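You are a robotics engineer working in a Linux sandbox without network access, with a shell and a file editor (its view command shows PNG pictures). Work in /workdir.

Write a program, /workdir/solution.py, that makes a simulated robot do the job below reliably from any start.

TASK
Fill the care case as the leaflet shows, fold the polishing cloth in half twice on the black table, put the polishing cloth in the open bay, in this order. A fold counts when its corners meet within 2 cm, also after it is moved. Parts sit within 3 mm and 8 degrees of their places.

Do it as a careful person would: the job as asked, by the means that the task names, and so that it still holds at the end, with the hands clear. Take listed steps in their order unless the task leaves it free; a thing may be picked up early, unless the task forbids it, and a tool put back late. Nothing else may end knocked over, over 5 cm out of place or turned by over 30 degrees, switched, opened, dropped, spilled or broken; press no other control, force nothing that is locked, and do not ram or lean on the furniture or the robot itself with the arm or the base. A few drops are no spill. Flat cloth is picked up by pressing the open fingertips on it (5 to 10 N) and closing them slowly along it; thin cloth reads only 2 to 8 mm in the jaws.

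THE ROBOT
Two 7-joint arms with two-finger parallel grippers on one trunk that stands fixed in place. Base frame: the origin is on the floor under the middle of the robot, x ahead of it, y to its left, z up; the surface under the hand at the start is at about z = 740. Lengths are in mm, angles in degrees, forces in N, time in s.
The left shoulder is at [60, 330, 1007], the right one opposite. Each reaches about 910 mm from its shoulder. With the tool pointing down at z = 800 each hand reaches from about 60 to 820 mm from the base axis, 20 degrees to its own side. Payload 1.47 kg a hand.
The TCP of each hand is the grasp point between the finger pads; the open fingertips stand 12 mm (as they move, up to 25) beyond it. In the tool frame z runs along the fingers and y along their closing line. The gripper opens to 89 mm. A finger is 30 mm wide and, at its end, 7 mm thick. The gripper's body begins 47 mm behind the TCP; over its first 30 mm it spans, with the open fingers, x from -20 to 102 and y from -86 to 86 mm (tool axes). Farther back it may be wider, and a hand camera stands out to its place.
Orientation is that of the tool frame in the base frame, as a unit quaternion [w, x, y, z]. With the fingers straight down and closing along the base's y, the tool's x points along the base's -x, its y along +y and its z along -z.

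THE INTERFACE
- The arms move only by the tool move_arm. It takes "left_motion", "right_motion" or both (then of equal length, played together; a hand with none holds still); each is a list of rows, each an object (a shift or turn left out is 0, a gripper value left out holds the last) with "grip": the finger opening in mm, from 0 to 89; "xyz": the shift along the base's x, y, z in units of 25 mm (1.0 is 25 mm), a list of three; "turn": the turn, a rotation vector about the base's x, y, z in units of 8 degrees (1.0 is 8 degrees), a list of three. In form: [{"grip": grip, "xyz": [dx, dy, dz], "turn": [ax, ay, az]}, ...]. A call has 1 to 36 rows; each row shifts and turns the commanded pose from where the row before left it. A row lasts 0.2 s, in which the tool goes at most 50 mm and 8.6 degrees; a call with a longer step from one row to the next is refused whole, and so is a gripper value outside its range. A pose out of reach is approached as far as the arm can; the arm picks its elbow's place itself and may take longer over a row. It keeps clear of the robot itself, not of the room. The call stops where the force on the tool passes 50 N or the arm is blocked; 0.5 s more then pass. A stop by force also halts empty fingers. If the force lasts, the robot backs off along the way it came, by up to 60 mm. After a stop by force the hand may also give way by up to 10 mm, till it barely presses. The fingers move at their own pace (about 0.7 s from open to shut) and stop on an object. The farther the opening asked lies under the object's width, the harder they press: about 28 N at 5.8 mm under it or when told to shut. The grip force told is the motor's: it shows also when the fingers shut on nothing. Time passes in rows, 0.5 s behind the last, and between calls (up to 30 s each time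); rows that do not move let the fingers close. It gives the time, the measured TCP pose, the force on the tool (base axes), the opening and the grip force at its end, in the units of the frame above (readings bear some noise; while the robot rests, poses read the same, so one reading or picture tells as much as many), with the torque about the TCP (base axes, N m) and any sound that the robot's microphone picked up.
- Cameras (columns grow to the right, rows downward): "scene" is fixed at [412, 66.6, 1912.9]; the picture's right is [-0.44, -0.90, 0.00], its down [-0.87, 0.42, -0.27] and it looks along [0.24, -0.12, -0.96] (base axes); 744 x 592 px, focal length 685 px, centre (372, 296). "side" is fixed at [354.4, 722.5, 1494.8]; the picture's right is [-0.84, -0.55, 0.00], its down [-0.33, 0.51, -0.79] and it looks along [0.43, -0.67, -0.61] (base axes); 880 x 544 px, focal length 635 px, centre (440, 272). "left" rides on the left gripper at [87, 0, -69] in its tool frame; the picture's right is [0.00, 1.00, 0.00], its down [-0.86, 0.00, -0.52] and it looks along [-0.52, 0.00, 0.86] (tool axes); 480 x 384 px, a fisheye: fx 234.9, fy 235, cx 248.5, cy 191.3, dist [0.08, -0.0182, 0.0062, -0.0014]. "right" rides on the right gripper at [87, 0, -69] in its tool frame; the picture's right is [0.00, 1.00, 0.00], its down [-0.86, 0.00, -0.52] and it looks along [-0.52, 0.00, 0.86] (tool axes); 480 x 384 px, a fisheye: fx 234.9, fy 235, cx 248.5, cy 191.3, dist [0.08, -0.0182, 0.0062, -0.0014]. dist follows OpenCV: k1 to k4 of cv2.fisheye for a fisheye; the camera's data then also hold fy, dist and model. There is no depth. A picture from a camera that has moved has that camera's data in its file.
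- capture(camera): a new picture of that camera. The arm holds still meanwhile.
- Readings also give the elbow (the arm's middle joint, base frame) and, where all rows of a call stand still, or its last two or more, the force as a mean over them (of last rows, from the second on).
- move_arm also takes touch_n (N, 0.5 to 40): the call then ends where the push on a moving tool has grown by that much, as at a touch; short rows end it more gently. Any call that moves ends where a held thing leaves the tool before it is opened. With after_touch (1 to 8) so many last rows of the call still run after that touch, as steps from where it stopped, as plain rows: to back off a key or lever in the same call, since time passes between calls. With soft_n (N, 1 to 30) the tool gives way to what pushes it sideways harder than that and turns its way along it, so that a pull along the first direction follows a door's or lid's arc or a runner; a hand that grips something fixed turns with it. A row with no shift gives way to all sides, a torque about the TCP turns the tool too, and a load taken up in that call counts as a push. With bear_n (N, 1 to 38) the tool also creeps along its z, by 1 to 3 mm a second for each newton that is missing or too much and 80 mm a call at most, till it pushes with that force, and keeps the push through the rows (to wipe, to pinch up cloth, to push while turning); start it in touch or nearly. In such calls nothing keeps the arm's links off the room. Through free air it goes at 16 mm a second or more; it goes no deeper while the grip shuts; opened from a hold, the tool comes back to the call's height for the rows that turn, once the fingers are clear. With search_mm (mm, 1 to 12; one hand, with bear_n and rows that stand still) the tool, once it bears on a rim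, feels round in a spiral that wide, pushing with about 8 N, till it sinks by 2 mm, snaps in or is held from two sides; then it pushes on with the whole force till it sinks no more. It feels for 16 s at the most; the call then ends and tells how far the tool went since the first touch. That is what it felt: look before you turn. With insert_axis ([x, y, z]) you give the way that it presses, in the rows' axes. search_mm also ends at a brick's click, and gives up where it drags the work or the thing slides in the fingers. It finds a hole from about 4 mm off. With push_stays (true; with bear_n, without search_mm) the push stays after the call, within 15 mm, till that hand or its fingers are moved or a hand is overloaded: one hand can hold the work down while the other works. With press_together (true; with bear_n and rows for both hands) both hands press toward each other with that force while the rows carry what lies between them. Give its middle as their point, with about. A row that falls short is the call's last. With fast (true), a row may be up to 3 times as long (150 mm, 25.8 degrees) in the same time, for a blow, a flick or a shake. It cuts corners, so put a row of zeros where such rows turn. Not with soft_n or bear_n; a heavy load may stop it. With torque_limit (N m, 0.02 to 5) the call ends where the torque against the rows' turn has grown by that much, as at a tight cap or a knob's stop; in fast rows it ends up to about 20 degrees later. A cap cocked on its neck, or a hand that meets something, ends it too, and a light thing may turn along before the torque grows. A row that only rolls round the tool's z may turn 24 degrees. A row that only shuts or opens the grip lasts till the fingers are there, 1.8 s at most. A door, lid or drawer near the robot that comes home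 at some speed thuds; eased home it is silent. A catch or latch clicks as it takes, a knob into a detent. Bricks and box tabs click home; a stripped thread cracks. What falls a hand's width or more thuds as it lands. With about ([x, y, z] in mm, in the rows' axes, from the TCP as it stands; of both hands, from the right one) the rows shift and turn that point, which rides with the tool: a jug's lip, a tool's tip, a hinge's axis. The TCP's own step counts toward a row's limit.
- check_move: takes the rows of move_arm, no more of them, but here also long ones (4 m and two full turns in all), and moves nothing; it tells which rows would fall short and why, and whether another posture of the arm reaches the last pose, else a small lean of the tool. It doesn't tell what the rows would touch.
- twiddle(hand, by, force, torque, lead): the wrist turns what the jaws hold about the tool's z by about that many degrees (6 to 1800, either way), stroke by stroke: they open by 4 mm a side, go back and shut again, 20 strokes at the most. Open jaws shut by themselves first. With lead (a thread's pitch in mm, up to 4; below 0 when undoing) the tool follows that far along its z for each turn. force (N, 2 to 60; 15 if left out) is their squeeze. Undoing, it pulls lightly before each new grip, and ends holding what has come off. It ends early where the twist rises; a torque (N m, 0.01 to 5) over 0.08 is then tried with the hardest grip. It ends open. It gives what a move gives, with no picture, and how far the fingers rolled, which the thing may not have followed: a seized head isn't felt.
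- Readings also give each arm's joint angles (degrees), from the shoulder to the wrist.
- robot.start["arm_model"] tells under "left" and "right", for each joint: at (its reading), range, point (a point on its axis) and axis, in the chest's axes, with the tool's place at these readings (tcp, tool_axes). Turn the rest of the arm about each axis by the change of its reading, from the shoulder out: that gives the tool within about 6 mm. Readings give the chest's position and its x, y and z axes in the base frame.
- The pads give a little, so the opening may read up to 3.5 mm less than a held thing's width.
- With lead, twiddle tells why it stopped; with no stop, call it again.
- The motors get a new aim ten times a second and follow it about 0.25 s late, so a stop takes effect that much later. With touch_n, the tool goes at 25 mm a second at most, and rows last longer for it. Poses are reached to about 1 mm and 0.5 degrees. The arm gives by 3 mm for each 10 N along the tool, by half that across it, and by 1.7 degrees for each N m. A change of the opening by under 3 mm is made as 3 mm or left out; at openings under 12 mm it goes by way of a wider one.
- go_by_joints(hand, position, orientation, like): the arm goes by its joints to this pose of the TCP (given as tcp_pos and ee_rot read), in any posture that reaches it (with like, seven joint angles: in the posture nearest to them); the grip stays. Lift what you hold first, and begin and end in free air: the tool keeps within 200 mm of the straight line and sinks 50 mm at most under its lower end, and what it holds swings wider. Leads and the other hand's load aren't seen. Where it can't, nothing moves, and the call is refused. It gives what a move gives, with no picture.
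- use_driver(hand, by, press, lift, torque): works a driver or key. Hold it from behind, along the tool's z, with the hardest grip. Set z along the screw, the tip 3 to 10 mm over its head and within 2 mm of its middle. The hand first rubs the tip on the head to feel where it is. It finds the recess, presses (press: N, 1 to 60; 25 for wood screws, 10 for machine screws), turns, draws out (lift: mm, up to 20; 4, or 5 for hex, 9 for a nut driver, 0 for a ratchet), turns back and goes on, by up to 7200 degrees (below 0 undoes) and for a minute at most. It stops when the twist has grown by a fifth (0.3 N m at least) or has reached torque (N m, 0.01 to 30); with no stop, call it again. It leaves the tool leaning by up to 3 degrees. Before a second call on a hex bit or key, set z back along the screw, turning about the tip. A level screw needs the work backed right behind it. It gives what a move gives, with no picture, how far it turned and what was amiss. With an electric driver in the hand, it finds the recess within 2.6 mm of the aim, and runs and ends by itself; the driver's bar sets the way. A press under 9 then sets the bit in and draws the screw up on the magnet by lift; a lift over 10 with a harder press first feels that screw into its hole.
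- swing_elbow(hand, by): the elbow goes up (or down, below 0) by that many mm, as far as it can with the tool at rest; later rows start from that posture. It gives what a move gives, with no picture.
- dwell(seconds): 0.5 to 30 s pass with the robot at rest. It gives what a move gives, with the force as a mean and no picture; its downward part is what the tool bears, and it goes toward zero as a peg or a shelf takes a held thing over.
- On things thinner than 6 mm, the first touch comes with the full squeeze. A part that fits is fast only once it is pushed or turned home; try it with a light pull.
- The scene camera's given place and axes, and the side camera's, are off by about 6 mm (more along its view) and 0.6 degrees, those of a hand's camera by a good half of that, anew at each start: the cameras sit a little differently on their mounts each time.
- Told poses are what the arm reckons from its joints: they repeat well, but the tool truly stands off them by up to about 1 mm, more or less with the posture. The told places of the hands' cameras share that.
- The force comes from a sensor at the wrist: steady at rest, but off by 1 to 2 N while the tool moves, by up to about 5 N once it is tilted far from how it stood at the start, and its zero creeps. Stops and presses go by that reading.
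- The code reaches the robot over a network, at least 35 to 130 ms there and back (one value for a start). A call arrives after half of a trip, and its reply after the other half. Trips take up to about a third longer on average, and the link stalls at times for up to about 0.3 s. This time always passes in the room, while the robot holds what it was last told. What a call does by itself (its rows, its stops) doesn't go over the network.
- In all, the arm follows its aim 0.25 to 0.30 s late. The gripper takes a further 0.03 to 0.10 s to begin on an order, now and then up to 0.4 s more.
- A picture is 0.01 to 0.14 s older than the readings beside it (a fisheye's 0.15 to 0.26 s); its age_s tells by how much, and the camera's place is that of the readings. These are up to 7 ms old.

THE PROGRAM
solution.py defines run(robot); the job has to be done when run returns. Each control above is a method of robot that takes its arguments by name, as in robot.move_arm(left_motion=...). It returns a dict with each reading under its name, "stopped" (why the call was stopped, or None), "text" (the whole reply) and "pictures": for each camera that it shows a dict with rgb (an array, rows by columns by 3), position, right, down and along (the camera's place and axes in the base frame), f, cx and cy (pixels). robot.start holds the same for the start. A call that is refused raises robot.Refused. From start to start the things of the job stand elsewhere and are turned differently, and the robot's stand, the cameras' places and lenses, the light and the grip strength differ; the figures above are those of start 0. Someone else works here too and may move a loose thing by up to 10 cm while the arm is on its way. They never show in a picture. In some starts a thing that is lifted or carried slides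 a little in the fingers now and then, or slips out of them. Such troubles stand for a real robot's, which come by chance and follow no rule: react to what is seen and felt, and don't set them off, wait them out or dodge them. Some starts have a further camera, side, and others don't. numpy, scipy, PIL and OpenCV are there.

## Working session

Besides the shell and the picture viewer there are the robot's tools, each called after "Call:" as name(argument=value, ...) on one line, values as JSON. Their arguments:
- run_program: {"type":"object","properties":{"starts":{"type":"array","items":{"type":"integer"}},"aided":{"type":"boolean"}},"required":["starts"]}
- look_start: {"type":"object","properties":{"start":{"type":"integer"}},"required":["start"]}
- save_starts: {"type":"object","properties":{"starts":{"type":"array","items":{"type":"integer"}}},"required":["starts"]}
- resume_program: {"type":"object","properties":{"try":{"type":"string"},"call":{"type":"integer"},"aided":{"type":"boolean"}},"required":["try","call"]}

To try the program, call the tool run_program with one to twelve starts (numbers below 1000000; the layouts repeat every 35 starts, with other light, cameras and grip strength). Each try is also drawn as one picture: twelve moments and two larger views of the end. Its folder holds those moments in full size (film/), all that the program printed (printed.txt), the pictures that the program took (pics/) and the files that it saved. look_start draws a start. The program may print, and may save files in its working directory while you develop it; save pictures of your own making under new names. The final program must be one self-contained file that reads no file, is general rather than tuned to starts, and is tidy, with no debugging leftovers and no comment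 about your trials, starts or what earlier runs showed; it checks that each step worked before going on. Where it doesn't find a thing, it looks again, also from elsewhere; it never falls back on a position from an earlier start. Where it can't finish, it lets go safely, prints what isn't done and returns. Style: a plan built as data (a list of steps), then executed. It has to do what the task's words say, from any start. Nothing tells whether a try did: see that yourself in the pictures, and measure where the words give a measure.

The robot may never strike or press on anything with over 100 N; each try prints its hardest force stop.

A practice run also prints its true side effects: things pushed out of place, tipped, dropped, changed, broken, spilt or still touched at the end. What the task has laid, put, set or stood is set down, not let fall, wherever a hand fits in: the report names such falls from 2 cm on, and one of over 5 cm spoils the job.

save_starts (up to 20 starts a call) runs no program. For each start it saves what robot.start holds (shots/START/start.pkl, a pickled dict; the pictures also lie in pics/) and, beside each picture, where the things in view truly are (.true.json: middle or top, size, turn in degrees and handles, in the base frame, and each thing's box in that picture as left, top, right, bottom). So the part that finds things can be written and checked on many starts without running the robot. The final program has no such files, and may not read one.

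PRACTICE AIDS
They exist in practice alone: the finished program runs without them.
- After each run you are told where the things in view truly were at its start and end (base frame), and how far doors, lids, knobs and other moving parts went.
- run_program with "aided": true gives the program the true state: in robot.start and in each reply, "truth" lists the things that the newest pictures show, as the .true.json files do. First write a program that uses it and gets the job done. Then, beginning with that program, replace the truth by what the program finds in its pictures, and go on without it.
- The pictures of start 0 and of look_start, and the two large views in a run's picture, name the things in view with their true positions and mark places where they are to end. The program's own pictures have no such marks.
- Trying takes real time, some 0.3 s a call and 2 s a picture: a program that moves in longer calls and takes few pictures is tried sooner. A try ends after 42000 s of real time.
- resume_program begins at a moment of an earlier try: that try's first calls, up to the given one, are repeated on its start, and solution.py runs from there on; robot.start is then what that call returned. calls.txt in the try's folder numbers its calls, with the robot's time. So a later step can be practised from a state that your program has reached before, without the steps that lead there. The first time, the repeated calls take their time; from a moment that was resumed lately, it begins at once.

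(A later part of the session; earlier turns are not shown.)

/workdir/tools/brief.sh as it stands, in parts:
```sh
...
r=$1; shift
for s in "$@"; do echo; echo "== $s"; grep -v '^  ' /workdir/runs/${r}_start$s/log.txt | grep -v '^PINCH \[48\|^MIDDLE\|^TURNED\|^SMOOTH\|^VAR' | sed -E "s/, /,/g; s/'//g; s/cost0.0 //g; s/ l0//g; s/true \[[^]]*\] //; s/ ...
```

```bash
cd /workdir; cut -c1-140 runs/021_start0/log.txt | head -56; grep -n "def find_cloth" -A75 src/c_sight.py
```

```text
  [6.5 r14] park l [328.8,569.3,980.3] y-330 l0 F[-0.1,0.3,-0.1] g88.7 J[-20,-23,-19,136,-8,66,-5] r [329.6,-570.0,980.4] y330 l0 F[0.1,0.0,
  [10.9 r23] experiment l [428.5,58.6,831.0] y90 l0 F[-0.1,0.0,0.3] g88.7 J[-1,12,38,130,-11,41,134] r [429.6,-59.0,829.4] y-90 l0 F[-0.2,-0
0 60 185 15 right hand would fall short: row 8 (row 8: the arm would meet the robot's body; short by 5.0 mm and 0.0 degrees; no clear postur
0 60 185 25 left hand would fall short: row 8 (row 8: the arm would meet the robot's body; short by 30.0 mm and 3.0 degrees; no clear postur
0 60 185 35 left hand would fall short: row 7, 8 (row 7: the arm would meet the robot's body; short by 25.0 mm and 3.0 degrees; no clear pos
0 60 185 45 left hand would fall short: row 6, 7, 8 (row 6: the arm would meet the robot's body; short by 4.0 mm and 1.0 degrees; no clear p
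0 60 235 15 every row is in reach
0 60 235 25 every row is in reach
0 60 235 35 every row is in reach
0 60 235 45 left hand would fall short: row 8 (row 8: joint 1 at its end (1 is at the shoulder); short by 7.0 mm and 1.0 degrees; no clear p
0 60 285 15 every row is in reach
0 60 285 25 every row is in reach
0 60 285 35 every row is in reach
0 60 285 45 every row is in reach
0 60 335 15 every row is in reach
0 60 335 25 every row is in reach
0 60 335 35 every row is in reach
0 60 335 45 every row is in reach
  [13.1 r42] experiment l [428.9,158.8,831.0] y90 l0 F[-0.1,0.1,0.0] g88.7 J[-9,1,34,141,-1,38,116] r [429.6,40.7,829.2] y-90 l0 F[0.0,-0.3,
100 60 185 15 left hand would fall short: row 7, 8 (row 7: joint 4, 7 at its end (1 is at the shoulder); short by 4.0 mm and 0.0 degrees; an
100 60 185 25 left hand would fall short: row 7, 8 (row 7: joint 4, 7 at its end (1 is at the shoulder); short by 32.0 mm and 3.0 degrees; n
100 60 185 35 left hand would fall short: row 6, 7, 8 (row 6: the arm would meet the robot's body; short by 29.0 mm and 4.0 degrees; no clea
100 60 185 45 left hand would fall short: row 5, 6, 7, 8 (row 5: the arm would meet the robot's body; short by 21.0 mm and 4.0 degrees; no c
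100 60 235 15 every row is in reach
100 60 235 25 left hand would fall short: row 7, 8 (row 7: the arm would meet the robot's body; short by 8.0 mm and 1.0 degrees; another pos
100 60 235 35 left hand would fall short: row 6, 7, 8 (row 6: the arm would meet the robot's body; short by 17.0 mm and 3.0 degrees; another
100 60 235 45 left hand would fall short: row 5, 6, 7, 8 (row 5: the arm would meet the robot's body; short by 19.0 mm and 4.0 degrees; no c
100 60 285 15 every row is in reach
100 60 285 25 left hand would fall short: row 7, 8 (row 7: the arm would meet the robot's body; short by 6.0 mm and 1.0 degrees; another pos
100 60 285 35 left hand would fall short: row 6, 7, 8 (row 6: the arm would meet the robot's body; short by 11.0 mm and 2.0 degrees; another
100 60 285 45 left hand would fall short: row 6 (row 6: the arm would meet the robot's body; short by 4.0 mm and 1.0 degrees; another postur
100 60 335 15 every row is in reach
100 60 335 25 every row is in reach
100 60 335 35 left hand would fall short: row 6, 7, 8 (row 6: the arm would meet the robot's body; short by 10.0 mm and 3.0 degrees; another
100 60 335 45 left hand would fall short: row 5, 6, 7, 8 (row 5: the arm would meet the robot's body; short by 8.0 mm and 3.0 degrees; anoth
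  [15.3 r62] experiment l [428.4,259.1,830.5] y90 l0 F[-0.2,0.0,0.1] g88.7 J[-15,-5,26,147,4,37,98] r [429.7,140.2,829.2] y-90 l0 F[0.1,0.0,
200 60 185 15 left hand would fall short: row 5, 6, 7, 8 (row 5: the arm would meet the robot's body; short by 20.0 mm and 1.0 degrees; no c
200 60 185 25 left hand would fall short: row 5, 6, 7, 8 (row 5: the arm would meet the robot's body; short by 22.0 mm and 2.0 degrees; no c
200 60 185 35 left hand would fall short: row 5, 6, 7, 8 (row 5: joint 4 at its end (1 is at the shoulder); short by 34.0 mm and 4.0 degrees
200 60 185 45 left hand would fall short: row 4, 5, 6, 7, 8 (row 4: joint 4 at its end (1 is at the shoulder); short by 11.0 mm and 2.0 degr
200 60 235 15 left hand would fall short: row 6, 7, 8 (row 6: the arm would meet the robot's body; short by 8.0 mm and 1.0 degrees; another 
200 60 235 25 left hand would fall short: row 6, 7, 8 (row 6: the arm would meet the robot's body; short by 27.0 mm and 3.0 degrees; no clea
200 60 235 35 left hand would fall short: row 5, 6, 7, 8 (row 5: the arm would meet the robot's body; short by 9.0 mm and 1.0 degrees; no cl
200 60 235 45 left hand would fall short: row 5, 6, 7, 8 (row 5: the arm would meet the robot's body; short by 19.0 mm and 4.0 degrees; no c
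200 60 285 15 left hand would fall short: row 8 (row 8: the arm would meet the robot's body; short by 10.0 mm and 1.0 degrees; another postu
200 60 285 25 left hand would fall short: row 8 (row 8: joint 4, 7 at its end (1 is at the shoulder); short by 21.0 mm and 3.0 degrees; anot
200 60 285 35 left hand would fall short: row 7, 8 (row 7: joint 4, 7 at its end (1 is at the shoulder); short by 21.0 mm and 4.0 degrees; n
200 60 285 45 left hand would fall short: row 6, 7, 8 (row 6: joint 4, 7 at its end (1 is at the shoulder); short by 16.0 mm and 4.0 degrees
200 60 335 15 every row is in reach
200 60 335 25 every row is in reach
200 60 335 35 left hand would fall short: row 8 (row 8: joint 4, 7 at its end (1 is at the shoulder); short by 9.0 mm and 2.0 degrees; no cl
200 60 335 45 left hand would fall short: row 5, 6, 7, 8 (row 5: the arm would meet the robot's body; short by 13.0 mm and 5.0 degrees; no c
  [17.9 r84] experiment l [428.6,163.9,830.6] y90 l0 F[0.1,0.2,0.2] g88.7 J[-9,1,33,141,-1,38,115] r [429.5,-105.1,829.4] y-90 l0 F[-0.1,-0.
30 135 185 15 left hand would fall short: row 7, 8 (row 7: joint 4, 7 at its end (1 is at the shoulder); short by 8.0 mm and 1.0 degrees; an
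30 135 185 25 left hand would fall short: row 6, 7, 8 (row 6: joint 4, 7 at its end (1 is at the shoulder); short by 4.0 mm and 0.0 degrees;
30 135 185 35 left hand would fall short: row 6, 7, 8 (row 6: joint 4, 7 at its end (1 is at the shoulder); short by 26.0 mm and 3.0 degrees
225:def find_cloth(view, room, level=TABLE_Z + 3.0, cell=1.0):
226-    """The outline of the cloth, and whether all of it is in the picture."""
227-    grid = room.grid(cell)
228-    colours = view.sample(at(grid.xy, level), tinted(view))
229-    on_table = room.inside(grid.xy) > 4.0
230-    patches = outlines(colour_masks(colours)["cloth"] & on_table, grid, close=3.0, trim=2.0)
231-    if not patches or area(patches[0]) < 4000.0:
232-        return None, False
233-    surely = np.zeros(grid.shape, np.uint8)
234-    cv2.fillPoly(surely, [np.round(grid.pixel(patches[0])).astype(np.int32)], 1)
235-    redness = colours[..., 0] - colours[..., 2]
236-    reach = disc(3.0 / cell + 1)
237-    fringe = (cv2.dilate(surely, reach) > 0) & (redness > np.maximum(0.5 * cv2.dilate(redness, reach), 0.4))
238-    outline = outlines(fringe | (cv2.erode(surely, reach) > 0), grid, close=2.0)[0]
239-    return outline, bool(view.shows(at(outline, level)).all())
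240-
241-
242-@dataclass(frozen=True)
243-class Corner:
244-    """A point of the cloth's outline, the way it points, and how much it looks like one of the cloth's own corners."""
245-    xy: np.ndarray
246-    out: np.ndarray
247-    score: float
248-    along: int
249-
250-
251-def evenly(outline):
252-    """The outline, smoothed, with a point on each millimetre."""
253-    ring = ndimage.gaussian_filter1d(outline, 1.5, axis=0, mode="wrap")
254-    ring = np.vstack([ring, ring[:1]])
255-    gone = np.concatenate([[0.0], np.cumsum(np.linalg.norm(np.diff(ring, axis=0), axis=1))])
256-    return np.stack([np.interp(np.arange(gone[-1]), gone, ring[:, k]) for k in (0, 1)], -1)
257-
258-
259-def fitted_line(points):
260-    middle = points.mean(0)
261-    way = np.linalg.svd(points - middle, full_matrices=False)[2][0]
262-    return middle, way * np.sign(way @ (points[-1] - points[0]))
263-
264-
265-def cloth_corners(view, outline):
266-    """The outline's points; an own corner is square and sharp, has straight edges and lies in one even layer."""
267-    ring = evenly(outline)
268-    shade = np.log(cv2.GaussianBlur(tinted(view)[..., :2].sum(-1), (0, 0), 0.7) + 0.1)
269-    back, on = ring - np.roll(ring, 14, 0), np.roll(ring, -14, 0) - ring
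270-    bend = np.degrees(np.arctan2(back[:, 0] * on[:, 1] - back[:, 1] * on[:, 0], (back * on).sum(1)))
271-    corners = []
272-    for i in np.flatnonzero((bend == ndimage.maximum_filter1d(bend, 25, mode="wrap")) & (bend > 30.0)):
273-        sides = [np.take(ring, i + way * np.arange(5, 330), 0, mode="wrap") for way in (-1, 1)]
274-        lines = [fitted_line(side[:26]) for side in sides]
275-        angle = np.degrees(np.arccos(np.clip(lines[0][1] @ lines[1][1], -1.0, 1.0)))
276-        if not 20.0 < angle < 150.0:
277-            continue
278-        strays = [np.abs((side - p) @ across(way)) > 2.0 + 0.08 * np.arange(len(side)) for side, (p, way) in zip(sides, lines)]
279-        runs = tuple(5.0 + np.argmax(np.append(stray, True)) for stray in strays)
280-        tip = np.linalg.solve([across(way) for _, way in lines], [p @ across(way) for p, way in lines])
281-        wedge = tip + np.stack(np.meshgrid(*[np.arange(5.0, 50.0, 2.0)] * 2), -1) @ np.array([way for _, way in lines])
282-        within = np.add.outer(*[np.arange(5.0, 50.0, 2.0)] * 2) < 62.0
283-        shades = view.sample(at(wedge, TABLE_Z + 3.0), shade)[within]
284-        blunt, uneven = norm(tip - ring[i]), np.subtract(*np.percentile(shades, [97, 3]))
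285-        score = (max(np.exp(-((angle - 90.0) / 25.0) ** 2), 0.35 * (angle < 90.0)) * np.prod(np.minimum(runs, 80.0) / 80.0) ** 0.6
286-                 * np.exp(-max(blunt - 3.5, 0.0) / 4.0) * np.exp(-max(uneven - 0.1, 0.0) / 0.35))
287-        corners.append(Corner(ring[i] + unit(tip - ring[i]) * min(blunt, 2.0), -unit(lines[0][1] + lines[1][1]), score, i))
288-    return sorted((c for c in corners if view.shows(at(c.xy, TABLE_Z))), key=lambda corner: -corner.score)
```

```bash
cd /workdir; for s in 0 1 4 5 6 7 8 12 13 16 17 20; do echo "== $s"; grep -E "^(CHOSE|SECOND|HANG|TRAIL|FLAT|TROUBLE|SEEN|  CORNERS)" runs/020_start$s/log.txt | sed -E 's/true \[[^]]*\] //; s/ top [0-9.]+//; s/ cost/ c/g; s/ y-?[0-9]+>-?[0-9]+//g' | head -14 | cut -c1-125; done
```

```text
== 0
SEEN [109, 252, 91, 176] 0.23 open 0.24 t86 r216
  CORNERS ['c3/3/s0.46', 'c0/65/s0.25', 'c0/20/s0.23', 'c2/1/s0.03', 'c2/86/s0.01']
CHOSE ['l:c1/24 c0.0 way-1 l0'] c2/1
  CORNERS ['c2/1/s0.21', 'c0/11/s0.00', 'c3/85/s0.00', 'c1/68/s0.00', 'c3/56/s0.00']
SECOND ['l:c2/35 c0.0 way-1 l0']
TRAIL
  CORNERS ['c2/2/s0.87', 'c2/103/s0.05', 'c3/39/s0.00', 'c1/43/s0.00', 'c0/57/s0.00']
SECOND ['l:c2/107 c0.0 way1 l0', 'r:c2/26 c0.0 way1 l18']
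HANG 158 [4.1, 2.0]
SEEN [74, 201, 46, 220] 0.19 open 0.2 t161 r933
  CORNERS ['c2/14/s0.15', 'c3/106/s0.13', 'c3/47/s0.07', 'c0/11/s0.02', 'c1/31/s0.01']
CHOSE ['l:c3/28 c0.0 way1 l0'] None
TRAIL
  CORNERS ['c3/72/s0.21', 'c0/47/s0.10', 'c2/3/s0.06', 'c0/5/s0.05', 'c3/28/s0.00']
== 1
== 4
SEEN [15, 264, 124, 271] 0.29 open 0.3 t101 r278
  CORNERS ['c2/3/s0.95', 'c3/1/s0.59', 'c0/58/s0.37', 'c0/32/s0.17', 'c2/86/s0.02']
CHOSE ['l:c2/44 c0.0 way1 l0'] c3/1
  CORNERS ['c3/1/s0.59', 'c2/64/s0.22', 'c2/21/s0.00', 'c2/25/s0.00']
SECOND ['l:c3/61 c0.0 way-1 l0', 'r:c3/21 c0.0 way-1 l0']
HANG 192 [2.4, 3.2]
SEEN [231, 258, 218, 217] 0.58 open 0.59 t169 r743
  CORNERS ['c0/2/s0.98', 'c1/2/s0.94', 'c3/43/s0.02', 'c3/7/s0.01', 'c2/6/s0.00']
CHOSE ['l:c1/43 c0.0 way1 l0', 'r:c0/44 c0.0 way1 l0'] None
HANG 260 [2.4, 2.4]
SEEN [300, 290, 302, 293] 0.96 open 1.0 t212 r1072
SEEN [310, 294, 311, 290] 1.0 open 1.0 t232 r1147
SEEN [310, 294, 312, 289] 1.0 open 1.0 t234 r1153
SEEN [313, 293, 310, 289] 1.0 open 1.0 t254 r1232
== 5
SEEN [133, 225, 139, 132] 0.24 open 0.25 t98 r252
  CORNERS ['c3/1/s0.58', 'c0/29/s0.14', 'c2/25/s0.06', 'c0/60/s0.02', 'c2/5/s0.00']
CHOSE ['l:c2/40 c0.0 way1 l0'] c3/1
  CORNERS ['c0/24/s0.15', 'c3/1/s0.04', 'c2/49/s0.01', 'c1/31/s0.00', 'c0/67/s0.00']
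SECOND ['l:c1/139 c0.0 way1 l0']
TRAIL
  CORNERS ['c0/1/s0.60', 'c0/50/s0.04', 'c1/1/s0.03', 'c2/22/s0.01', 'c3/99/s0.00']
SECOND ['l:c0/206 c0.0 way1 l0', 'r:c0/20 c0.0 way1 l0']
HANG None [2.3, 50.0]
TRAIL
SEEN [119, 267, 107, 239] 0.29 open 0.3 t184 r933
  CORNERS ['c1/1/s0.59', 'c0/69/s0.46', 'c0/2/s0.40', 'c0/55/s0.21', 'c2/26/s0.01']
CHOSE ['l:c1/41 c0.0 way-1 l0', 'r:c0/42 c0.0 way-1 l0'] None
TROUBLE open_out stopped in row 4 (right hand): the held thing left the tool; the commanded pose is now the measured one
== 6
SEEN [49, 230, 120, 259] 0.26 open 0.26 t102 r260
  CORNERS ['c2/1/s0.96', 'c3/1/s0.60', 'c0/62/s0.28', 'c0/23/s0.28', 'c2/71/s0.01']
CHOSE ['l:c2/41 c0.5 way1 l9'] c3/1
  CORNERS ['c0/25/s0.14', 'c1/37/s0.11', 'c3/10/s0.01', 'c2/5/s0.00', 'c2/58/s0.00']
SECOND ['l:c3/133 c0.5 way1 l9']
TRAIL
  CORNERS ['c0/1/s0.91', 'c0/77/s0.28', 'c3/63/s0.24', 'c0/64/s0.01', 'c2/20/s0.00']
SECOND ['l:c0/121 c0.5 way1 l9', 'r:c3/21 c0.0 way1 l0']
HANG 240 [2.4, 4.4]
SEEN [35, 364, 81, 380] 0.41 open 0.42 t179 r878
  CORNERS ['c0/1/s0.93', 'c1/1/s0.58', 'c0/81/s0.23', 'c2/1/s0.03', 'c0/74/s0.02']
CHOSE ['l:c1/42 c0.0 way-1 l0'] c0/1
  CORNERS ['c0/1/s0.85', 'c3/29/s0.46', 'c2/22/s0.19', 'c0/60/s0.03', 'c0/77/s0.02']
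SECOND ['l:c3/32 c0.0 way-1 l0']
== 7
SEEN [16, 220, 114, 209] 0.2 open 0.2 t88 r220
  CORNERS ['c3/4/s0.38', 'c0/60/s0.16', 'c0/16/s0.12', 'c2/4/s0.02', 'c2/27/s0.02']
CHOSE ['l:c2/38 c0.0 way1 l3'] c3/4
  CORNERS ['c0/9/s0.17', 'c3/12/s0.06', 'c1/36/s0.00', 'c2/33/s0.00']
SECOND ['l:c3/69 c0.0 way1 l3']
TRAIL
  CORNERS ['c0/4/s0.33', 'c3/93/s0.16', 'c2/5/s0.04', 'c3/7/s0.00']
SECOND ['l:c0/59 c0.0 way-1 l3', 'r:c3/52 c0.0 way-1 l0']
HANG 245 [9.7, 3.6]
SEEN [229, 223, 96, 335] 0.43 open 0.45 t162 r746
  CORNERS ['c3/4/s0.94', 'c0/98/s0.12', 'c0/7/s0.09', 'c0/40/s0.04', 'c1/5/s0.01']
CHOSE ['l:c3/42 c0.0 way1 l0', 'r:c0/40 c0.0 way1 l0'] None
HANG 281 [2.3, 2.7]
SEEN [277, 307, 276, 313] 0.93 open 0.93 t202 r1051
== 8
SEEN [161, 231, 125, 143] 0.27 open 0.26 t113 r283
  CORNERS ['c2/2/s1.00', 'c3/1/s0.67', 'c0/64/s0.25', 'c0/13/s0.18']
CHOSE ['l:c2/43 c0.0 way1 l0'] c3/1
  CORNERS ['c3/1/s0.58', 'c0/23/s0.28', 'c2/42/s0.06', 'c3/65/s0.02', 'c2/35/s0.00']
SECOND ['l:c3/123 c0.0 way1 l0']
TRAIL
  CORNERS ['c0/1/s0.80', 'c1/103/s0.38', 'c2/23/s0.02', 'c2/20/s0.00']
SECOND ['l:c0/137 c0.0 way1 l0', 'r:c1/80 c0.0 way1 l9']
HANG None [2.5, 49.9]
TRAIL
SEEN [43, 357, 90, 398] 0.39 open 0.41 t203 r959
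  CORNERS ['c0/1/s1.00', 'c2/4/s0.44', 'c0/90/s0.03', 'c2/44/s0.03', 'c0/79/s0.02']
CHOSE ['l:c0/43 c0.0 way1 l0'] None
TRAIL
== 12
SEEN [9, 208, 132, 239] 0.22 open 0.22 t92 r238
  CORNERS ['c3/1/s0.24', 'c0/8/s0.08', 'c2/35/s0.05', 'c2/6/s0.00']
CHOSE ['l:c0/45 c0.0 way1 l0', 'r:c2/45 c0.0 way1 l0'] None
HANG 286 [3.6, 2.4]
SEEN [215, 306, 171, 136] 0.36 open 0.37 t140 r616
  CORNERS ['c3/2/s0.61', 'c1/1/s0.46', 'c0/3/s0.11', 'c2/1/s0.09', 'c2/33/s0.06']
CHOSE ['l:c3/41 c0.0 way1 l0'] c0/3
  CORNERS ['c2/1/s0.62', 'c3/38/s0.10', 'c3/81/s0.01', 'c3/14/s0.01']
SECOND ['l:c2/54 c0.0 way1 l0']
TRAIL
  CORNERS ['c1/1/s0.99', 'c0/29/s0.06', 'c3/35/s0.01', 'c3/35/s0.00']
SECOND ['l:c1/64 c0.0 way1 l0']
SEEN [49, 302, 201, 333] 0.53 open 0.52 t193 r1012
  CORNERS ['c1/1/s0.98', 'c3/33/s0.49', 'c0/41/s0.16', 'c1/121/s0.03']
== 13
SEEN [185, 249, 137, 129] 0.28 open 0.28 t91 r225
  CORNERS ['c2/3/s0.99', 'c0/64/s0.51', 'c3/2/s0.30', 'c0/24/s0.30']
CHOSE ['l:c0/25 c0.0 way1 l0', 'r:c2/43 c0.0 way1 l0'] None
HANG 281 [3.6, 2.9]
SEEN [143, 339, 130, 187] 0.36 open 0.37 t135 r577
  CORNERS ['c1/2/s0.96', 'c3/2/s0.56', 'c2/3/s0.24', 'c0/8/s0.05', 'c0/50/s0.01']
CHOSE ['l:c1/41 c0.0 way-1 l0'] c3/2
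  CORNERS ['c2/3/s0.21', 'c3/3/s0.20', 'c0/65/s0.03', 'c0/43/s0.01', 'c1/26/s0.01']
SECOND ['l:c0/98 c0.0 way1 l0', 'r:c2/20 c0.0 way1 l0']
HANG 249 [3.2, 2.9]
SEEN [123, 288, 163, 164] 0.29 open 0.31 t200 r1074
  CORNERS ['c3/1/s0.76', 'c0/39/s0.09', 'c1/7/s0.08', 'c2/2/s0.04', 'c2/26/s0.03']
CHOSE ['l:c3/40 c0.0 way1 l0'] None
TRAIL
== 16
SEEN [53, 226, 133, 254] 0.29 open 0.29 t101 r272
  CORNERS ['c2/2/s1.00', 'c3/3/s0.67', 'c0/66/s0.54', 'c0/19/s0.12']
CHOSE ['l:c2/42 c0.0 way1 l0'] c3/3
  CORNERS ['c3/2/s0.73', 'c0/9/s0.19', 'c2/57/s0.03', 'c1/79/s0.01', 'c3/100/s0.01']
SECOND ['l:c3/129 c0.0 way1 l0']
TRAIL
  CORNERS ['c3/79/s0.35', 'c0/3/s0.07', 'c2/5/s0.03']
SECOND ['l:c0/166 c0.0 way1 l0']
SEEN [39, 292, 214, 391] 0.48 open 0.49 t156 r597
  CORNERS ['c2/13/s0.27', 'c1/78/s0.24', 'c0/1/s0.11', 'c2/23/s0.00']
CHOSE ['l:c0/43 c0.0 way1 l0'] None
TRAIL
  CORNERS ['c2/2/s0.22', 'c0/19/s0.05', 'c1/77/s0.05', 'c3/69/s0.01', 'c2/34/s0.01']
SECOND ['l:c2/86 c0.0 way1 l0']
== 17
SEEN [53, 239, 117, 261] 0.28 open 0.28 t88 r225
  CORNERS ['c2/2/s0.90', 'c0/2/s0.25', 'c2/79/s0.00', 'c3/29/s0.00']
CHOSE ['l:c0/39 c0.0 way1 l0', 'r:c2/42 c0.0 way1 l0'] None
HANG None [3.2, 50.4]
TRAIL
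  CORNERS ['c1/106/s0.14', 'c2/24/s0.03', 'c3/111/s0.03', 'c0/15/s0.02', 'c2/1/s0.02']
SECOND ['l:c3/79 c0.0 way-1 l0', 'r:c3/72 c0.0 way-1 l12']
HANG 226 [2.8, 3.7]
SEEN [22, 350, 142, 303] 0.31 open 0.32 t160 r942
  CORNERS ['c3/110/s0.21', 'c2/3/s0.06', 'c0/94/s0.00', 'c0/4/s0.00', 'c0/31/s0.00']
CHOSE ['l:c3/68 c0.0 way1 l0'] None
TRAIL
  CORNERS ['c2/6/s0.12', 'c1/86/s0.09', 'c3/54/s0.03', 'c0/6/s0.03', 'c3/66/s0.00']
SECOND ['l:c0/242 c0.0 way1 l0']
== 20
SEEN [10, 270, 81, 289] 0.25 open 0.26 t121 r307
  CORNERS ['c2/1/s0.95', 'c3/1/s0.71', 'c0/16/s0.22', 'c0/58/s0.19', 'c2/83/s0.04']
CHOSE ['l:c2/42 c0.0 way1 l0'] c3/1
  CORNERS ['c3/2/s0.36', 'c0/41/s0.25', 'c3/70/s0.12', 'c0/34/s0.09', 'c2/15/s0.01']
SECOND ['l:c3/121 c0.0 way1 l0']
TRAIL
  CORNERS ['c0/1/s0.84', 'c1/128/s0.14', 'c2/27/s0.11', 'c3/41/s0.09']
SECOND ['l:c0/137 c0.0 way1 l0']
SEEN [36, 394, 120, 320] 0.48 open 0.49 t175 r637
  CORNERS ['c0/0/s0.95', 'c3/41/s0.11', 'c2/1/s0.09', 'c0/124/s0.04', 'c2/34/s0.00']
CHOSE ['l:c0/42 c0.0 way1 l0'] None
TRAIL
  CORNERS ['c2/2/s0.97', 'c3/30/s0.23', 'c0/29/s0.00', 'c0/9/s0.00']
SECOND ['l:c1/112 c0.0 way1 l0']
```

```bash
cd /workdir; cat tools/v5.py tools/v6.py tools/v4.py tools/dry.py tools/brief.sh; sed -n 1,110p src/c_sight.py
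```

```text
from common import *
import sys
S=src()
n=int(sys.argv[1]); ims=[]; half=int(os.environ.get('HALF',130)); cell=float(os.environ.get('CELL',.6))
for a in sys.argv[2:]:
    s,ks=a.split(':'); O={o['k']:o for o in obs(f'{n:03d}_start{s}')}
    for k in ks.split(','): ims.append(top(S,O[int(k)],half,cell,746))
save('a.png',tile(ims,int(os.environ.get('N',4))))
from common import *
import sys
S=src()
n=int(sys.argv[1]); ims=[]
for s in sys.argv[2:]:
    s,*k=s.split(':')
    O=[o for o in obs(f'{n:03d}_start{s}') if o['tag'] in('survey','take_second') and o['cam']=='right']
    a,b=(map(int,k[0].split('-')) if k else (0,12))
    ims+=[top(S,o,235,1.5,743) for o in O[a:b]]
save('a.png',tile(ims,6))
from common import *
import sys
S=src()
n=int(sys.argv[1]); ims=[]
for r in runs(n):
    for o in obs(r):
        if o['cam']=='left' and o['tag'] in ('halved','quartered','watch') and (len(sys.argv)<3 or r.split('start')[1] in sys.argv[2:]):
            im=o['pic']['rgb'][::-1,::-1][70:290,60:420]
            ims.append(label(((zoom(im,1.3)/255.)**.7*255).astype(np.uint8),f"{r.split('start')[1]}:{o['k']} {o['tag']}"))
print(len(ims)); save('a.png',tile(ims,4))
# dry run of a built experiment (solution.py) on the mock, to catch Python errors
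from mock import *
import types, tempfile, itertools
n=int(sys.argv[1]); d=tempfile.mkdtemp()+f'/x_start{n}'; os.makedirs(d+'/pics'); os.chdir(d)
for c in ('scene','left','right','side'): open(f'pics/0_{c}.png','w')
S=types.ModuleType('S'); sys.modules['S']=S; exec(compile(open('/workdir/solution.py').read(),'src/sol','exec'),S.__dict__)
def rect(c,h,yaw): return S.Frame(A(c,float),yaw).to_room(A([[-1,1],[1,1],[1,-1],[-1,-1]])*h)
M,W0=bench(S,n); M.start['truth']=list(M.T.values())
def fc(s): s.room=W0.room; s.things=W0.things; M.bench=s
S.Bench.find_case=fc; S.clear_parts=lambda *a:0; M.poly=rect([550,50],A([100,100]),20)
def shape(poly,cs): M.poly=poly; M.T['polishing cloth']['own_corners']=S.at(cs,742).tolist(); M.T['polishing cloth']['centre']=[*poly.mean(0),742]
shape(M.poly,M.poly)
def after(name,f):
    g=getattr(S.Cloth,name)
    def h(s,*a):
        r=g(s,*a); f(s,*a); return r
    setattr(S.Cloth,name,h)
cnt=itertools.count()
def flat(s,*a): p=rect(s.middle,S.CLOTH/2,2); shape(p,p)
def fold(s,second):
    p=rect(s.middle,S.CLOTH/[4,4 if second else 2]-1.5,2); shape(p,p[[1,1,1,1]] if second else p[[1,1,2,2]])
def turn(s): p=rect(s.middle,S.CLOTH[::-1]/[2,4]-1.5,-4); shape(p,p[[1,1,0,0]])
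def bay(s,*a):
    p=rect(s.bay.xy,S.CLOTH/4,s.bay.yaw); shape(p,p[[1,1,1,1]])
    if next(cnt)>0: S.LIMIT=0
def fetch(s): p=rect(s.middle,A([100,100]),20); shape(p,p)
for k,f in dict(lay=flat,fold=fold,turn=turn,stow=bay,fetch=fetch,**({'stow_ridge':bay} if hasattr(S.Cloth,'stow_ridge') else {})).items(): after(k,f)
S.run(M)
print(''.join(l for l in open('log.txt') if not l.startswith(('  [','  pic')))[-int(os.environ.get('TAIL',1500)):]); print(M.warn)
#!/bin/bash
# brief.sh RUN starts...
r=$1; shift
for s in "$@"; do echo; echo "== $s"; grep -v '^  ' /workdir/runs/${r}_start$s/log.txt | grep -v '^PINCH \[48\|^MIDDLE\|^TURNED\|^SMOOTH\|^VAR' | sed -E "s/, /,/g; s/'//g; s/cost0.0 //g; s/ l0//g; s/true \[[^]]*\] //; s/ y-?[0-9]+>-?[0-9]+//g; s/^SEEN .* open ([0-9.]+) .*/o\1/; s/ way1/+/g; s/ way-1/-/g; s/ None$//; s/^SECOND \[l:[^,]*\]/no2/; s/^SECOND \[l:[^,]*,/2nd[/; s/ t[0-9]+ r/ r/; s/top-bottom //" | cut -c1-80 | tr '\n' ';' ; done; echo


# ---------------------------------------------------------------- seeing the room

TABLE_Z, FLOOR_Z, INSERT_Z, RIM_Z = 740.0, 748.0, 766.0, 780.0
CASE_HALF = np.array([108.0, 166.0])
CASE_WALL, DIVIDER_Y, BAY_Y, POCKET_PLAY = 8.0, 40.0, -61.0, 0.6
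LEAFLET_HALF, LEAFLET_HEIGHT, LEAFLET_DEPTH = 220.0, 265.0, 195.0


@dataclass(frozen=True)
class Frame:
    """A place on the table and the bearing of its own x axis."""
    xy: np.ndarray
    yaw: float

    @property
    def axes(self):
        return np.array([heading(self.yaw), heading(self.yaw + 90.0)])

    def to_room(self, local):
        local = np.asarray(local, float)
        return np.concatenate([self.xy + local[..., :2] @ self.axes, local[..., 2:]], -1)

    def to_local(self, points):
        points = np.asarray(points, float)
        return np.concatenate([(points[..., :2] - self.xy) @ self.axes.T, points[..., 2:]], -1)

    def outside(self, points, half):
        """How far points lie outside a rectangle about this frame; below zero inside it."""
        beyond = np.abs(self.to_local(points)[..., :2]) - half
        return np.linalg.norm(np.maximum(beyond, 0.0), axis=-1) + np.minimum(beyond.max(-1), 0.0)


@dataclass
class Room:
    """The table's edges, the foot line of the standing leaflet, and the case."""
    near: float
    right: float
    left: float
    leaflet: Frame = None
    case: Frame = None

    def grid(self, cell):
        return Grid([self.near + 300.0, (self.left + self.right) / 2], np.array([340.0, 660.0]), cell)

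    def inside(self, xy):
        """How far points are from the nearest of the table's near and side edges."""
        return np.minimum(xy[..., 0] - self.near, np.minimum(xy[..., 1] - self.right, self.left - xy[..., 1]))

    def off_leaflet(self, points):
        """How far points are from the leaflet, whose face leans back from its foot."""
        if self.leaflet is None:
            return np.full(points.shape[:-1], 999.0)
        deep, side, z = np.moveaxis(self.leaflet.to_local(points), -1, 0)
        front = (z - TABLE_Z) * LEAFLET_DEPTH / 2 / LEAFLET_HEIGHT - deep
        return np.max([front, np.abs(side) - LEAFLET_HALF, z - TABLE_Z - LEAFLET_HEIGHT], 0)

    def free(self, xy, margin=0.0):
        """Where the bare table top is."""
        return ((self.inside(xy) > margin) & (self.case.outside(xy, CASE_HALF) > margin)
                & (self.off_leaflet(at(xy, TABLE_Z)) > margin))

    def support(self, xy, part):
        """The height of what a part at this place rests on."""
        local = self.case.to_local(xy)
        if self.case.outside(xy, CASE_HALF) > 0.0:
            return TABLE_Z
        return FLOOR_Z if local[1] < DIVIDER_Y or norm(local - part.pocket) < 4.0 else INSERT_Z


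def tinted(view):
    """The picture in multiples of the table's colour, which takes out the light and the camera's cast."""
    colours = view.sample(at(Grid([620.0, 0.0], np.array([300.0, 640.0]), 8.0).xy, TABLE_Z)).reshape(-1, 3)
    dull = (colours[:, 1] > 20) & (colours[:, 1] < 110) & (colours[:, 0] < 1.3 * colours[:, 1])
    table = np.median(colours[dull], 0) if dull.sum() > 50 else [54.0, 49.0, 42.0]
    return (view.rgb / table).astype(np.float32)


def colour_masks(colours):
    red, green, blue = np.moveaxis(cv2.GaussianBlur(colours, (0, 0), 0.8) + 0.02, -1, 0)
    ruddy, warm = red / green, green / blue
    return {"table": (green > 0.45) & (green < 1.6) & (ruddy < 1.15) & (warm < 1.2),
            "paper": (green > 1.7) & (ruddy < 1.18) & (warm < 1.3),
            "wood": (green > 0.8) & (ruddy > 1.18) & (ruddy < 1.56) & (warm > 1.3),
            "insert": (red > 0.6) & (ruddy > 1.5) & (warm < 1.35),
            "cloth": (red > 1.0) & (ruddy > 1.56) & (warm > 1.45)}


def disc(radius):
    return cv2.getStructuringElement(cv2.MORPH_ELLIPSE, (2 * int(radius) + 1,) * 2)


def outlines(mask, grid, close=0.0, trim=0.0):
    """The outer outlines of a mask's patches in the room, counterclockwise and largest first."""
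    mask = cv2.morphologyEx(mask.astype(np.uint8), cv2.MORPH_CLOSE, disc(close / grid.cell))
    mask = cv2.morphologyEx(mask, cv2.MORPH_OPEN, disc(trim / grid.cell))
    found = cv2.findContours(mask, cv2.RETR_EXTERNAL, cv2.CHAIN_APPROX_NONE)[0]
    return [grid.place(c[:, 0]) for c in sorted(found, key=cv2.contourArea, reverse=True)]


def area(outline):
    return cv2.contourArea(outline.astype(np.float32))


def box_around(outline):
    """The smallest rectangle around an outline, as a frame and its half sizes."""
    centre, size, yaw = cv2.minAreaRect(outline.astype(np.float32))
    return Frame(np.array(centre), yaw), np.array(size) / 2
```

```bash
cd /workdir/tools; python v6.py 20 0:0-2 4:0-2 5:0-2 6:0-2 7:0-2 8:0-2 16:0-2 20:0-2 12:0-2 13:0-2 17:0-2 2>&1 | tail -3
```

```text
(no output)
```

View /workdir/view/a.png

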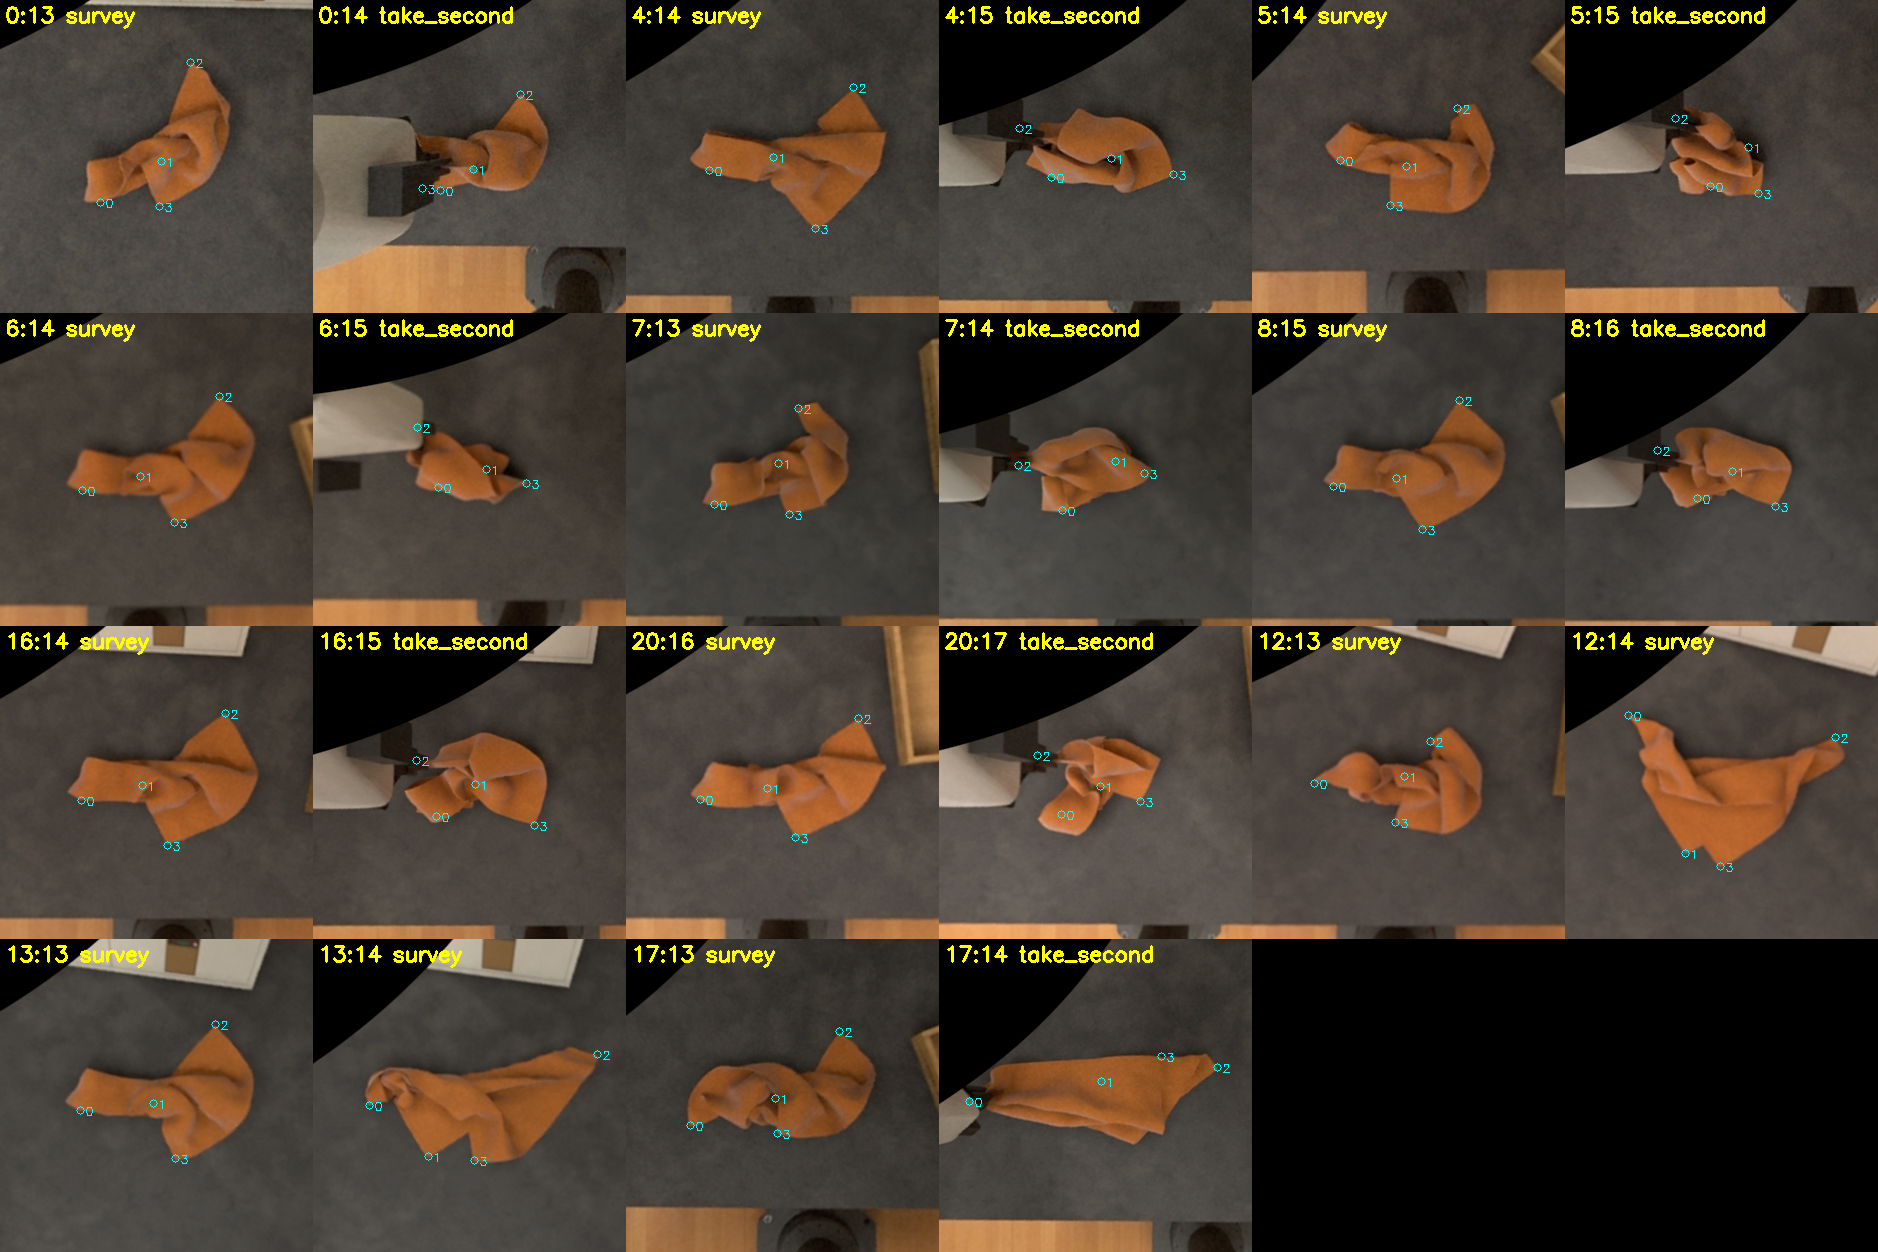

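```bash
cd /workdir
cat tools/mock.py tools/common.py tools/t_cloth.py; grep -E "SCOOP|SLID|^B rel|^Q rel" runs/020_start*/log.txt | cut -c1-200
```

```text
import sys; sys.path.insert(0,'/workdir/tools')
from common import *
import traceback, json
from scipy.spatial.transform import Rotation as R
A=np.array
class Mock:
    class Refused(Exception): pass
    def __init__(s,S,n):
        s.S=S; s.start=load(n); s.now={k:v for k,v in s.start.items() if k!='pictures'}; s.T=truth(n); s.poly=None; s.bench=None; s.warn={}; s.t=0; s.held=2.5; s.but=()
        s.p={h:A(s.now[h+'_tcp_pos'],float) for h in S.HANDS}; s.r={h:R.from_quat(np.roll(s.now[h+'_ee_rot'],-1)) for h in S.HANDS}; s.yaw=None
    def w(s,what,v):
        who=[f.name for f in traceback.extract_stack() if 'src/' in f.filename and f.name not in('move','_play','send','<genexpr>','carry','carry_both','press','rise','approach','rub','set_grip','work','follow','<dictcomp>')][-1:]; who=who[0] if who else 'carry'
        k=(what,who); s.warn[k]=max(s.warn.get(k,-1e9),round(float(v)))
    def move_arm(s,left_motion=None,right_motion=None,**o):
        S=s.S; rows={h:m for h,m in zip(S.HANDS,(left_motion,right_motion)) if m}; n=len(next(iter(rows.values()))); assert 1<=n<=36 and all(len(m)==n for m in rows.values()),n
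        stopped=None; B=s.bench.body
        if s.yaw is None: s.yaw={h:B.aim[h].yaw for h in S.HANDS}
        for i in range(n):
            for h,m in rows.items():
                d=A(m[i].get('xyz',[0,0,0]))*25; t=A(m[i].get('turn',[0,0,0]))*8; k=3 if o.get('fast') else 1
                if np.linalg.norm(d)>50*k or np.linalg.norm(t)>8.6*k: s.w('ROW too long',max(np.linalg.norm(d),np.linalg.norm(t)))
                s.p[h]=s.p[h]+d; s.r[h]=R.from_rotvec(t,degrees=True)*s.r[h]
                if 'grip' in m[i]: assert 0<=m[i]['grip']<=89; s.now[h+"_finger_gap"]=max(m[i]["grip"],s.held*(m[0]["grip"]>20 and len(m)>3))
            P={h:S.Pose.of(s.p[h],s.r[h],s.yaw[h]) for h in S.HANDS}; s.yaw={h:P[h].yaw for h in P}
            for h in rows:
                st=B.stretch(h,P[h]); g=s.now[h+'_finger_gap']
                if st>640 or st<200: s.w(h+' stretch',st)
                if abs(P[h].yaw-B.outward(h,P[h].pos))>170: s.w(h+' roll',abs(P[h].yaw-B.outward(h,P[h].pos)))
                if s.bench.room and s.bench.clearance(P[h],g,s.but)<0: s.w(h+' hits',-s.bench.clearance(P[h],g,s.but)); os.environ.get('V') and print('hit',h,P[h].pos.round(),round(P[h].yaw),P[h].lean.round())
                if P[h].tip(g)[2]<736: s.w(h+' low',740-P[h].tip(g)[2])
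            if not B.apart(P,s.now['left_finger_gap']): s.w('close',1); os.environ.get('V') and print('close',[(P[h].pos.round(),round(P[h].yaw),P[h].lean.round()) for h in P])
            s.t+=.2
            if 'touch_n' in o and s.touch(P): stopped='as much as was asked'; break
        s.t+=.6
        for h in S.HANDS: s.now[h+'_tcp_pos']=s.p[h].tolist(); s.now[h+'_ee_rot']=np.roll(s.r[h].as_quat(),1).tolist()
        return {**s.now,'stopped':stopped,'text':'','time':s.t}
    def go_by_joints(s,**k): raise s.Refused()
    def touch(s,P): return np.linalg.norm(P['left'].tip()-P['right'].tip())>258
    def capture(s,camera):
        p=dict(s.start['pictures'][camera]); S=s.S
        if camera!='scene':
            M=s.r[camera].as_matrix(); p.update(position=s.p[camera]+M@[87,0,-69],right=M@[0,1,0],down=M@[-.857,0,-.515],along=M@[-.515,0,.857])
        v=S.View(p); H,W=v.rgb.shape[:2]; im=np.zeros((H,W,3),np.uint8)+A([54,49,42],np.uint8)
        ring=np.concatenate([np.linspace(a,b,30) for a,b in zip(s.poly,np.roll(s.poly,-1,0))])
        cv2.fillPoly(im,[(v.project(S.at(ring,743))*16).astype(np.int32)],(190,100,45),cv2.LINE_AA,4); p['rgb']=im
        return {'pictures':{camera:p}}
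def bench(S,n):
    M=Mock(S,n); W=S.Bench(M); M.bench=W; T=M.T; tb=T['black table']['top']; c=T['care case']
    W.room=None; room=S.find_room(S.View(M.start['pictures']['scene'])); room.near=tb[0]-355; room.case=S.Frame(A(c['centre'][:2]),c['yaw'])
    W.things['case']=S.rim_points(room.case); W.room=room
    return M,W
import pickle, json, glob, os, numpy as np, cv2
def load(s): return pickle.load(open(f'/workdir/shots/{s}/start.pkl','rb'))
def truth(s):
    out={}
    for f in sorted(glob.glob(f'/workdir/shots/{s}/pics/*.true.json')):
        for t in json.load(open(f))['things']: out.setdefault(t['name'],t)
    return out
def save(name,rgb): cv2.imwrite('/workdir/view/'+name,np.ascontiguousarray(rgb[...,::-1]))
def tile(ims,n):
    h=max(i.shape[0] for i in ims); w=max(i.shape[1] for i in ims)
    r=(len(ims)+n-1)//n
    o=np.zeros((r*h,n*w,3),np.uint8)
    for k,i in enumerate(ims): o[k//n*h:k//n*h+i.shape[0],k%n*w:k%n*w+i.shape[1]]=i
    return o
def label(im,t):
    im=np.ascontiguousarray(im).copy(); cv2.putText(im,str(t),(5,22),0,0.7,(255,255,0),2); return im
def pics(run,pat='*'):
    return sorted(f for f in glob.glob(f'/workdir/runs/{run}/pics/{pat}.png'))
def rd(f): return cv2.imread(f)[...,::-1].copy()
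def pic(f):
    p=json.load(open(f[:-4]+'.json')); p['rgb']=rd(f); return p
def zoom(im,k): return cv2.resize(im,None,fx=k,fy=k,interpolation=cv2.INTER_CUBIC if k>1 else cv2.INTER_AREA)
def nm(f): return os.path.basename(f)[:-4]
def obs(run):
    out=[]
    for f in sorted(glob.glob(f'/workdir/runs/{run}/obs/*.pkl')):
        o=pickle.load(open(f,'rb')); o['pic']['rgb']=rd(f'/workdir/runs/{run}/pics/'+o['file']); o['k']=int(f[-7:-4]); o['run']=run
        o['T']={t['name']:t for t in o['truth']}; out.append(o)
    return out
def runs(n): return sorted((os.path.basename(p) for p in glob.glob(f'/workdir/runs/{n:03d}_*')),key=lambda r:int(r.split('start')[1].split('_')[0]))
def src(*names):
    import types,sys
    m=types.ModuleType('S'); sys.modules['S']=m
    for f in sorted(glob.glob('/workdir/src/*.py')):
        if not names or os.path.basename(f)[0] in names: exec(compile(open(f).read(),f,'exec'),m.__dict__)
    return m
def top(S,o,half=220,cell=1.0,z=743,centre=None,mark=True,gamma=.8):
    v=S.View(o['pic']); c=o['T'].get('polishing cloth')
    if o.get('mount') is not None: v=v.remounted(o['mount'])
    g=S.Grid(centre if centre is not None else c['centre'],half,cell)
    im=v.sample(S.at(g.xy,z)); im=((im/255.)**gamma*255).astype(np.uint8)
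    if mark and c:
        for i,p in enumerate(c['own_corners']):
            u=g.pixel(v.on_level(v.project(p),z)).astype(int); cv2.circle(im,tuple(u.tolist()),4,(0,255,255),1); cv2.putText(im,str(i),tuple((u+5).tolist()),0,.4,(0,255,255))
    return label(im,f"{o['run'].split('start')[1]}:{o['k']} {o['tag']}")
from mock import *
import time
S=src()
def rect(c,h,yaw): return S.Frame(A(c,float),yaw).to_room(A([[-1,1],[1,1],[1,-1],[-1,-1]])*h)
for n in (map(int,sys.argv[1:]) if sys.argv[1:] else range(35)):
    M,W=bench(S,n); C=S.Cloth(W); S.PRESS1=n%2; t0=time.time()
    W.things['bottle']=W.room.case.to_room(A([[-70+17*np.cos(a),130+17*np.sin(a),z] for a in np.arange(0,6.3,.5) for z in range(780,847,11)]))
    W.things['vial']=W.room.case.to_room(A([[-80+11*np.cos(a),66+11*np.sin(a),z] for a in np.arange(0,6.3,.5) for z in range(780,809,7)]))
    out=[]; ch=C.choose_holds
    def chh():
        r=ch(); out.append(''.join(f'{h[0]}({x.cost},{x.way:.0f},{x.yaw:.0f})' for h,x in r[0].items())+('+' if r[1] else '')); return r
    C.choose_holds=chh
    def step(name,f):
        try: r=f(); out.append(f'{name}={r}') if r is not None and r is not True and not isinstance(r,np.bool_) or r==False else 0
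        except S.Trouble as e: out.append(f'{name}:{e}'); C.let_go()
    c=A(M.T['polishing cloth']['own_corners'])[:,:2]; m=A(M.T['polishing cloth']['centre'][:2])
    M.poly=A([c[2],c[2]+[-60,60],m+[30,130],m+[-40,130],c[3]+[55,55],c[3],c[3]+[70,-70],c[2]+[-60,-60]])
    step('look',lambda:C.lies_flat() or None); step('heap',C.open_out)
    M.poly=rect(C.middle+[-10,0],A([140,150]),3); C.smoothings=[1]
    step('look',lambda:C.lies_flat() or None); step('smooth',C.open_out); C.doubtful=list(M.poly[1:3]); step('look',lambda:C.lies_flat() or None); step('relay',C.open_out)
    step('look',lambda:C.lies_flat() or None); step('smooth',C.open_out); C.smoothings=[];C.doubtful=list(M.poly[[0,3]]); step('look',lambda:C.lies_flat() or None); step('relay',C.open_out)
    step('trail',lambda:C.trail(S.Hold(None,90,1,0)) and None); step('letgo',C.let_go)
    M.poly=rect(C.middle+[10,0],S.CLOTH/2,4); step('flat',C.lies_flat); step('fold1',lambda:C.fold(False))
    M.poly=rect(C.middle+[-20,0],S.CLOTH/[4,2]-1.5,2); step('halved',C.lies_halved); step('turn',C.turn)
    M.poly=rect(C.middle+[0,0],S.CLOTH[::-1]/[2,4]-1.5,-4); step('long',C.lies_lengthwise); step('fold2',lambda:C.fold(True))
    M.poly=rect(C.middle+[-20,0],S.CLOTH/4-1.5,2); step('quart',C.lies_quartered); step('stow',C.stow)
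    step('quart',C.lies_quartered); step('ridge',C.stow_ridge)
    M.poly=rect(W.room.case.to_room([0,-61]),S.CLOTH/4,W.room.case.yaw); step('inbay',C.lies_in_bay); step('fetch',C.open_out)
    print(n,W.room.near,C.middle.round(),round(time.time()-t0),out,{f'{a}@{b}':v for (a,b),v in M.warn.items()},flush=True)
runs/020_start20/log.txt:Q rel [[8, 2, 2], [-9, 6, 13], [-2, 0, -8], [3, -7, -8]] max 27
runs/020_start20/log.txt:B rel [[1, 2, 4], [-15, 1, 15], [17, 0, -11], [-2, -3, -8]] max 41
runs/020_start4/log.txt:Q rel [[-6, 8, 2], [-3, 0, -2], [16, -15, 0], [-7, 6, -2]] max 32
runs/020_start4/log.txt:SCOOP (False,) 3.6
runs/020_start4/log.txt:B rel [[21, 4, 1], [-24, 9, -2], [-11, -17, 4], [15, 3, -2]] max 45
runs/020_start5/log.txt:Q rel [[1, 2, 0], [-8, 14, -3], [3, -4, 4], [3, -12, 0]] max 28
runs/020_start5/log.txt:SCOOP (False,) 3.1
runs/020_start5/log.txt:B rel [[0, -9, -2], [8, 31, -2], [-4, 0, 4], [-3, -23, 0]] max 55
runs/020_start7/log.txt:Q rel [[0, 6, 2], [-4, 1, 1], [14, -9, -3], [-10, 1, 0]] max 27
runs/020_start7/log.txt:SLID rel [[-1, 6, 3], [-3, 1, 1], [15, -8, -3], [-10, 1, 0]] max 27
runs/020_start7/log.txt:SCOOP (True,) 3.1
runs/020_start7/log.txt:B rel [[-4, 3, 2], [-2, -2, 0], [18, -2, -2], [-12, 0, 0]] max 30
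```

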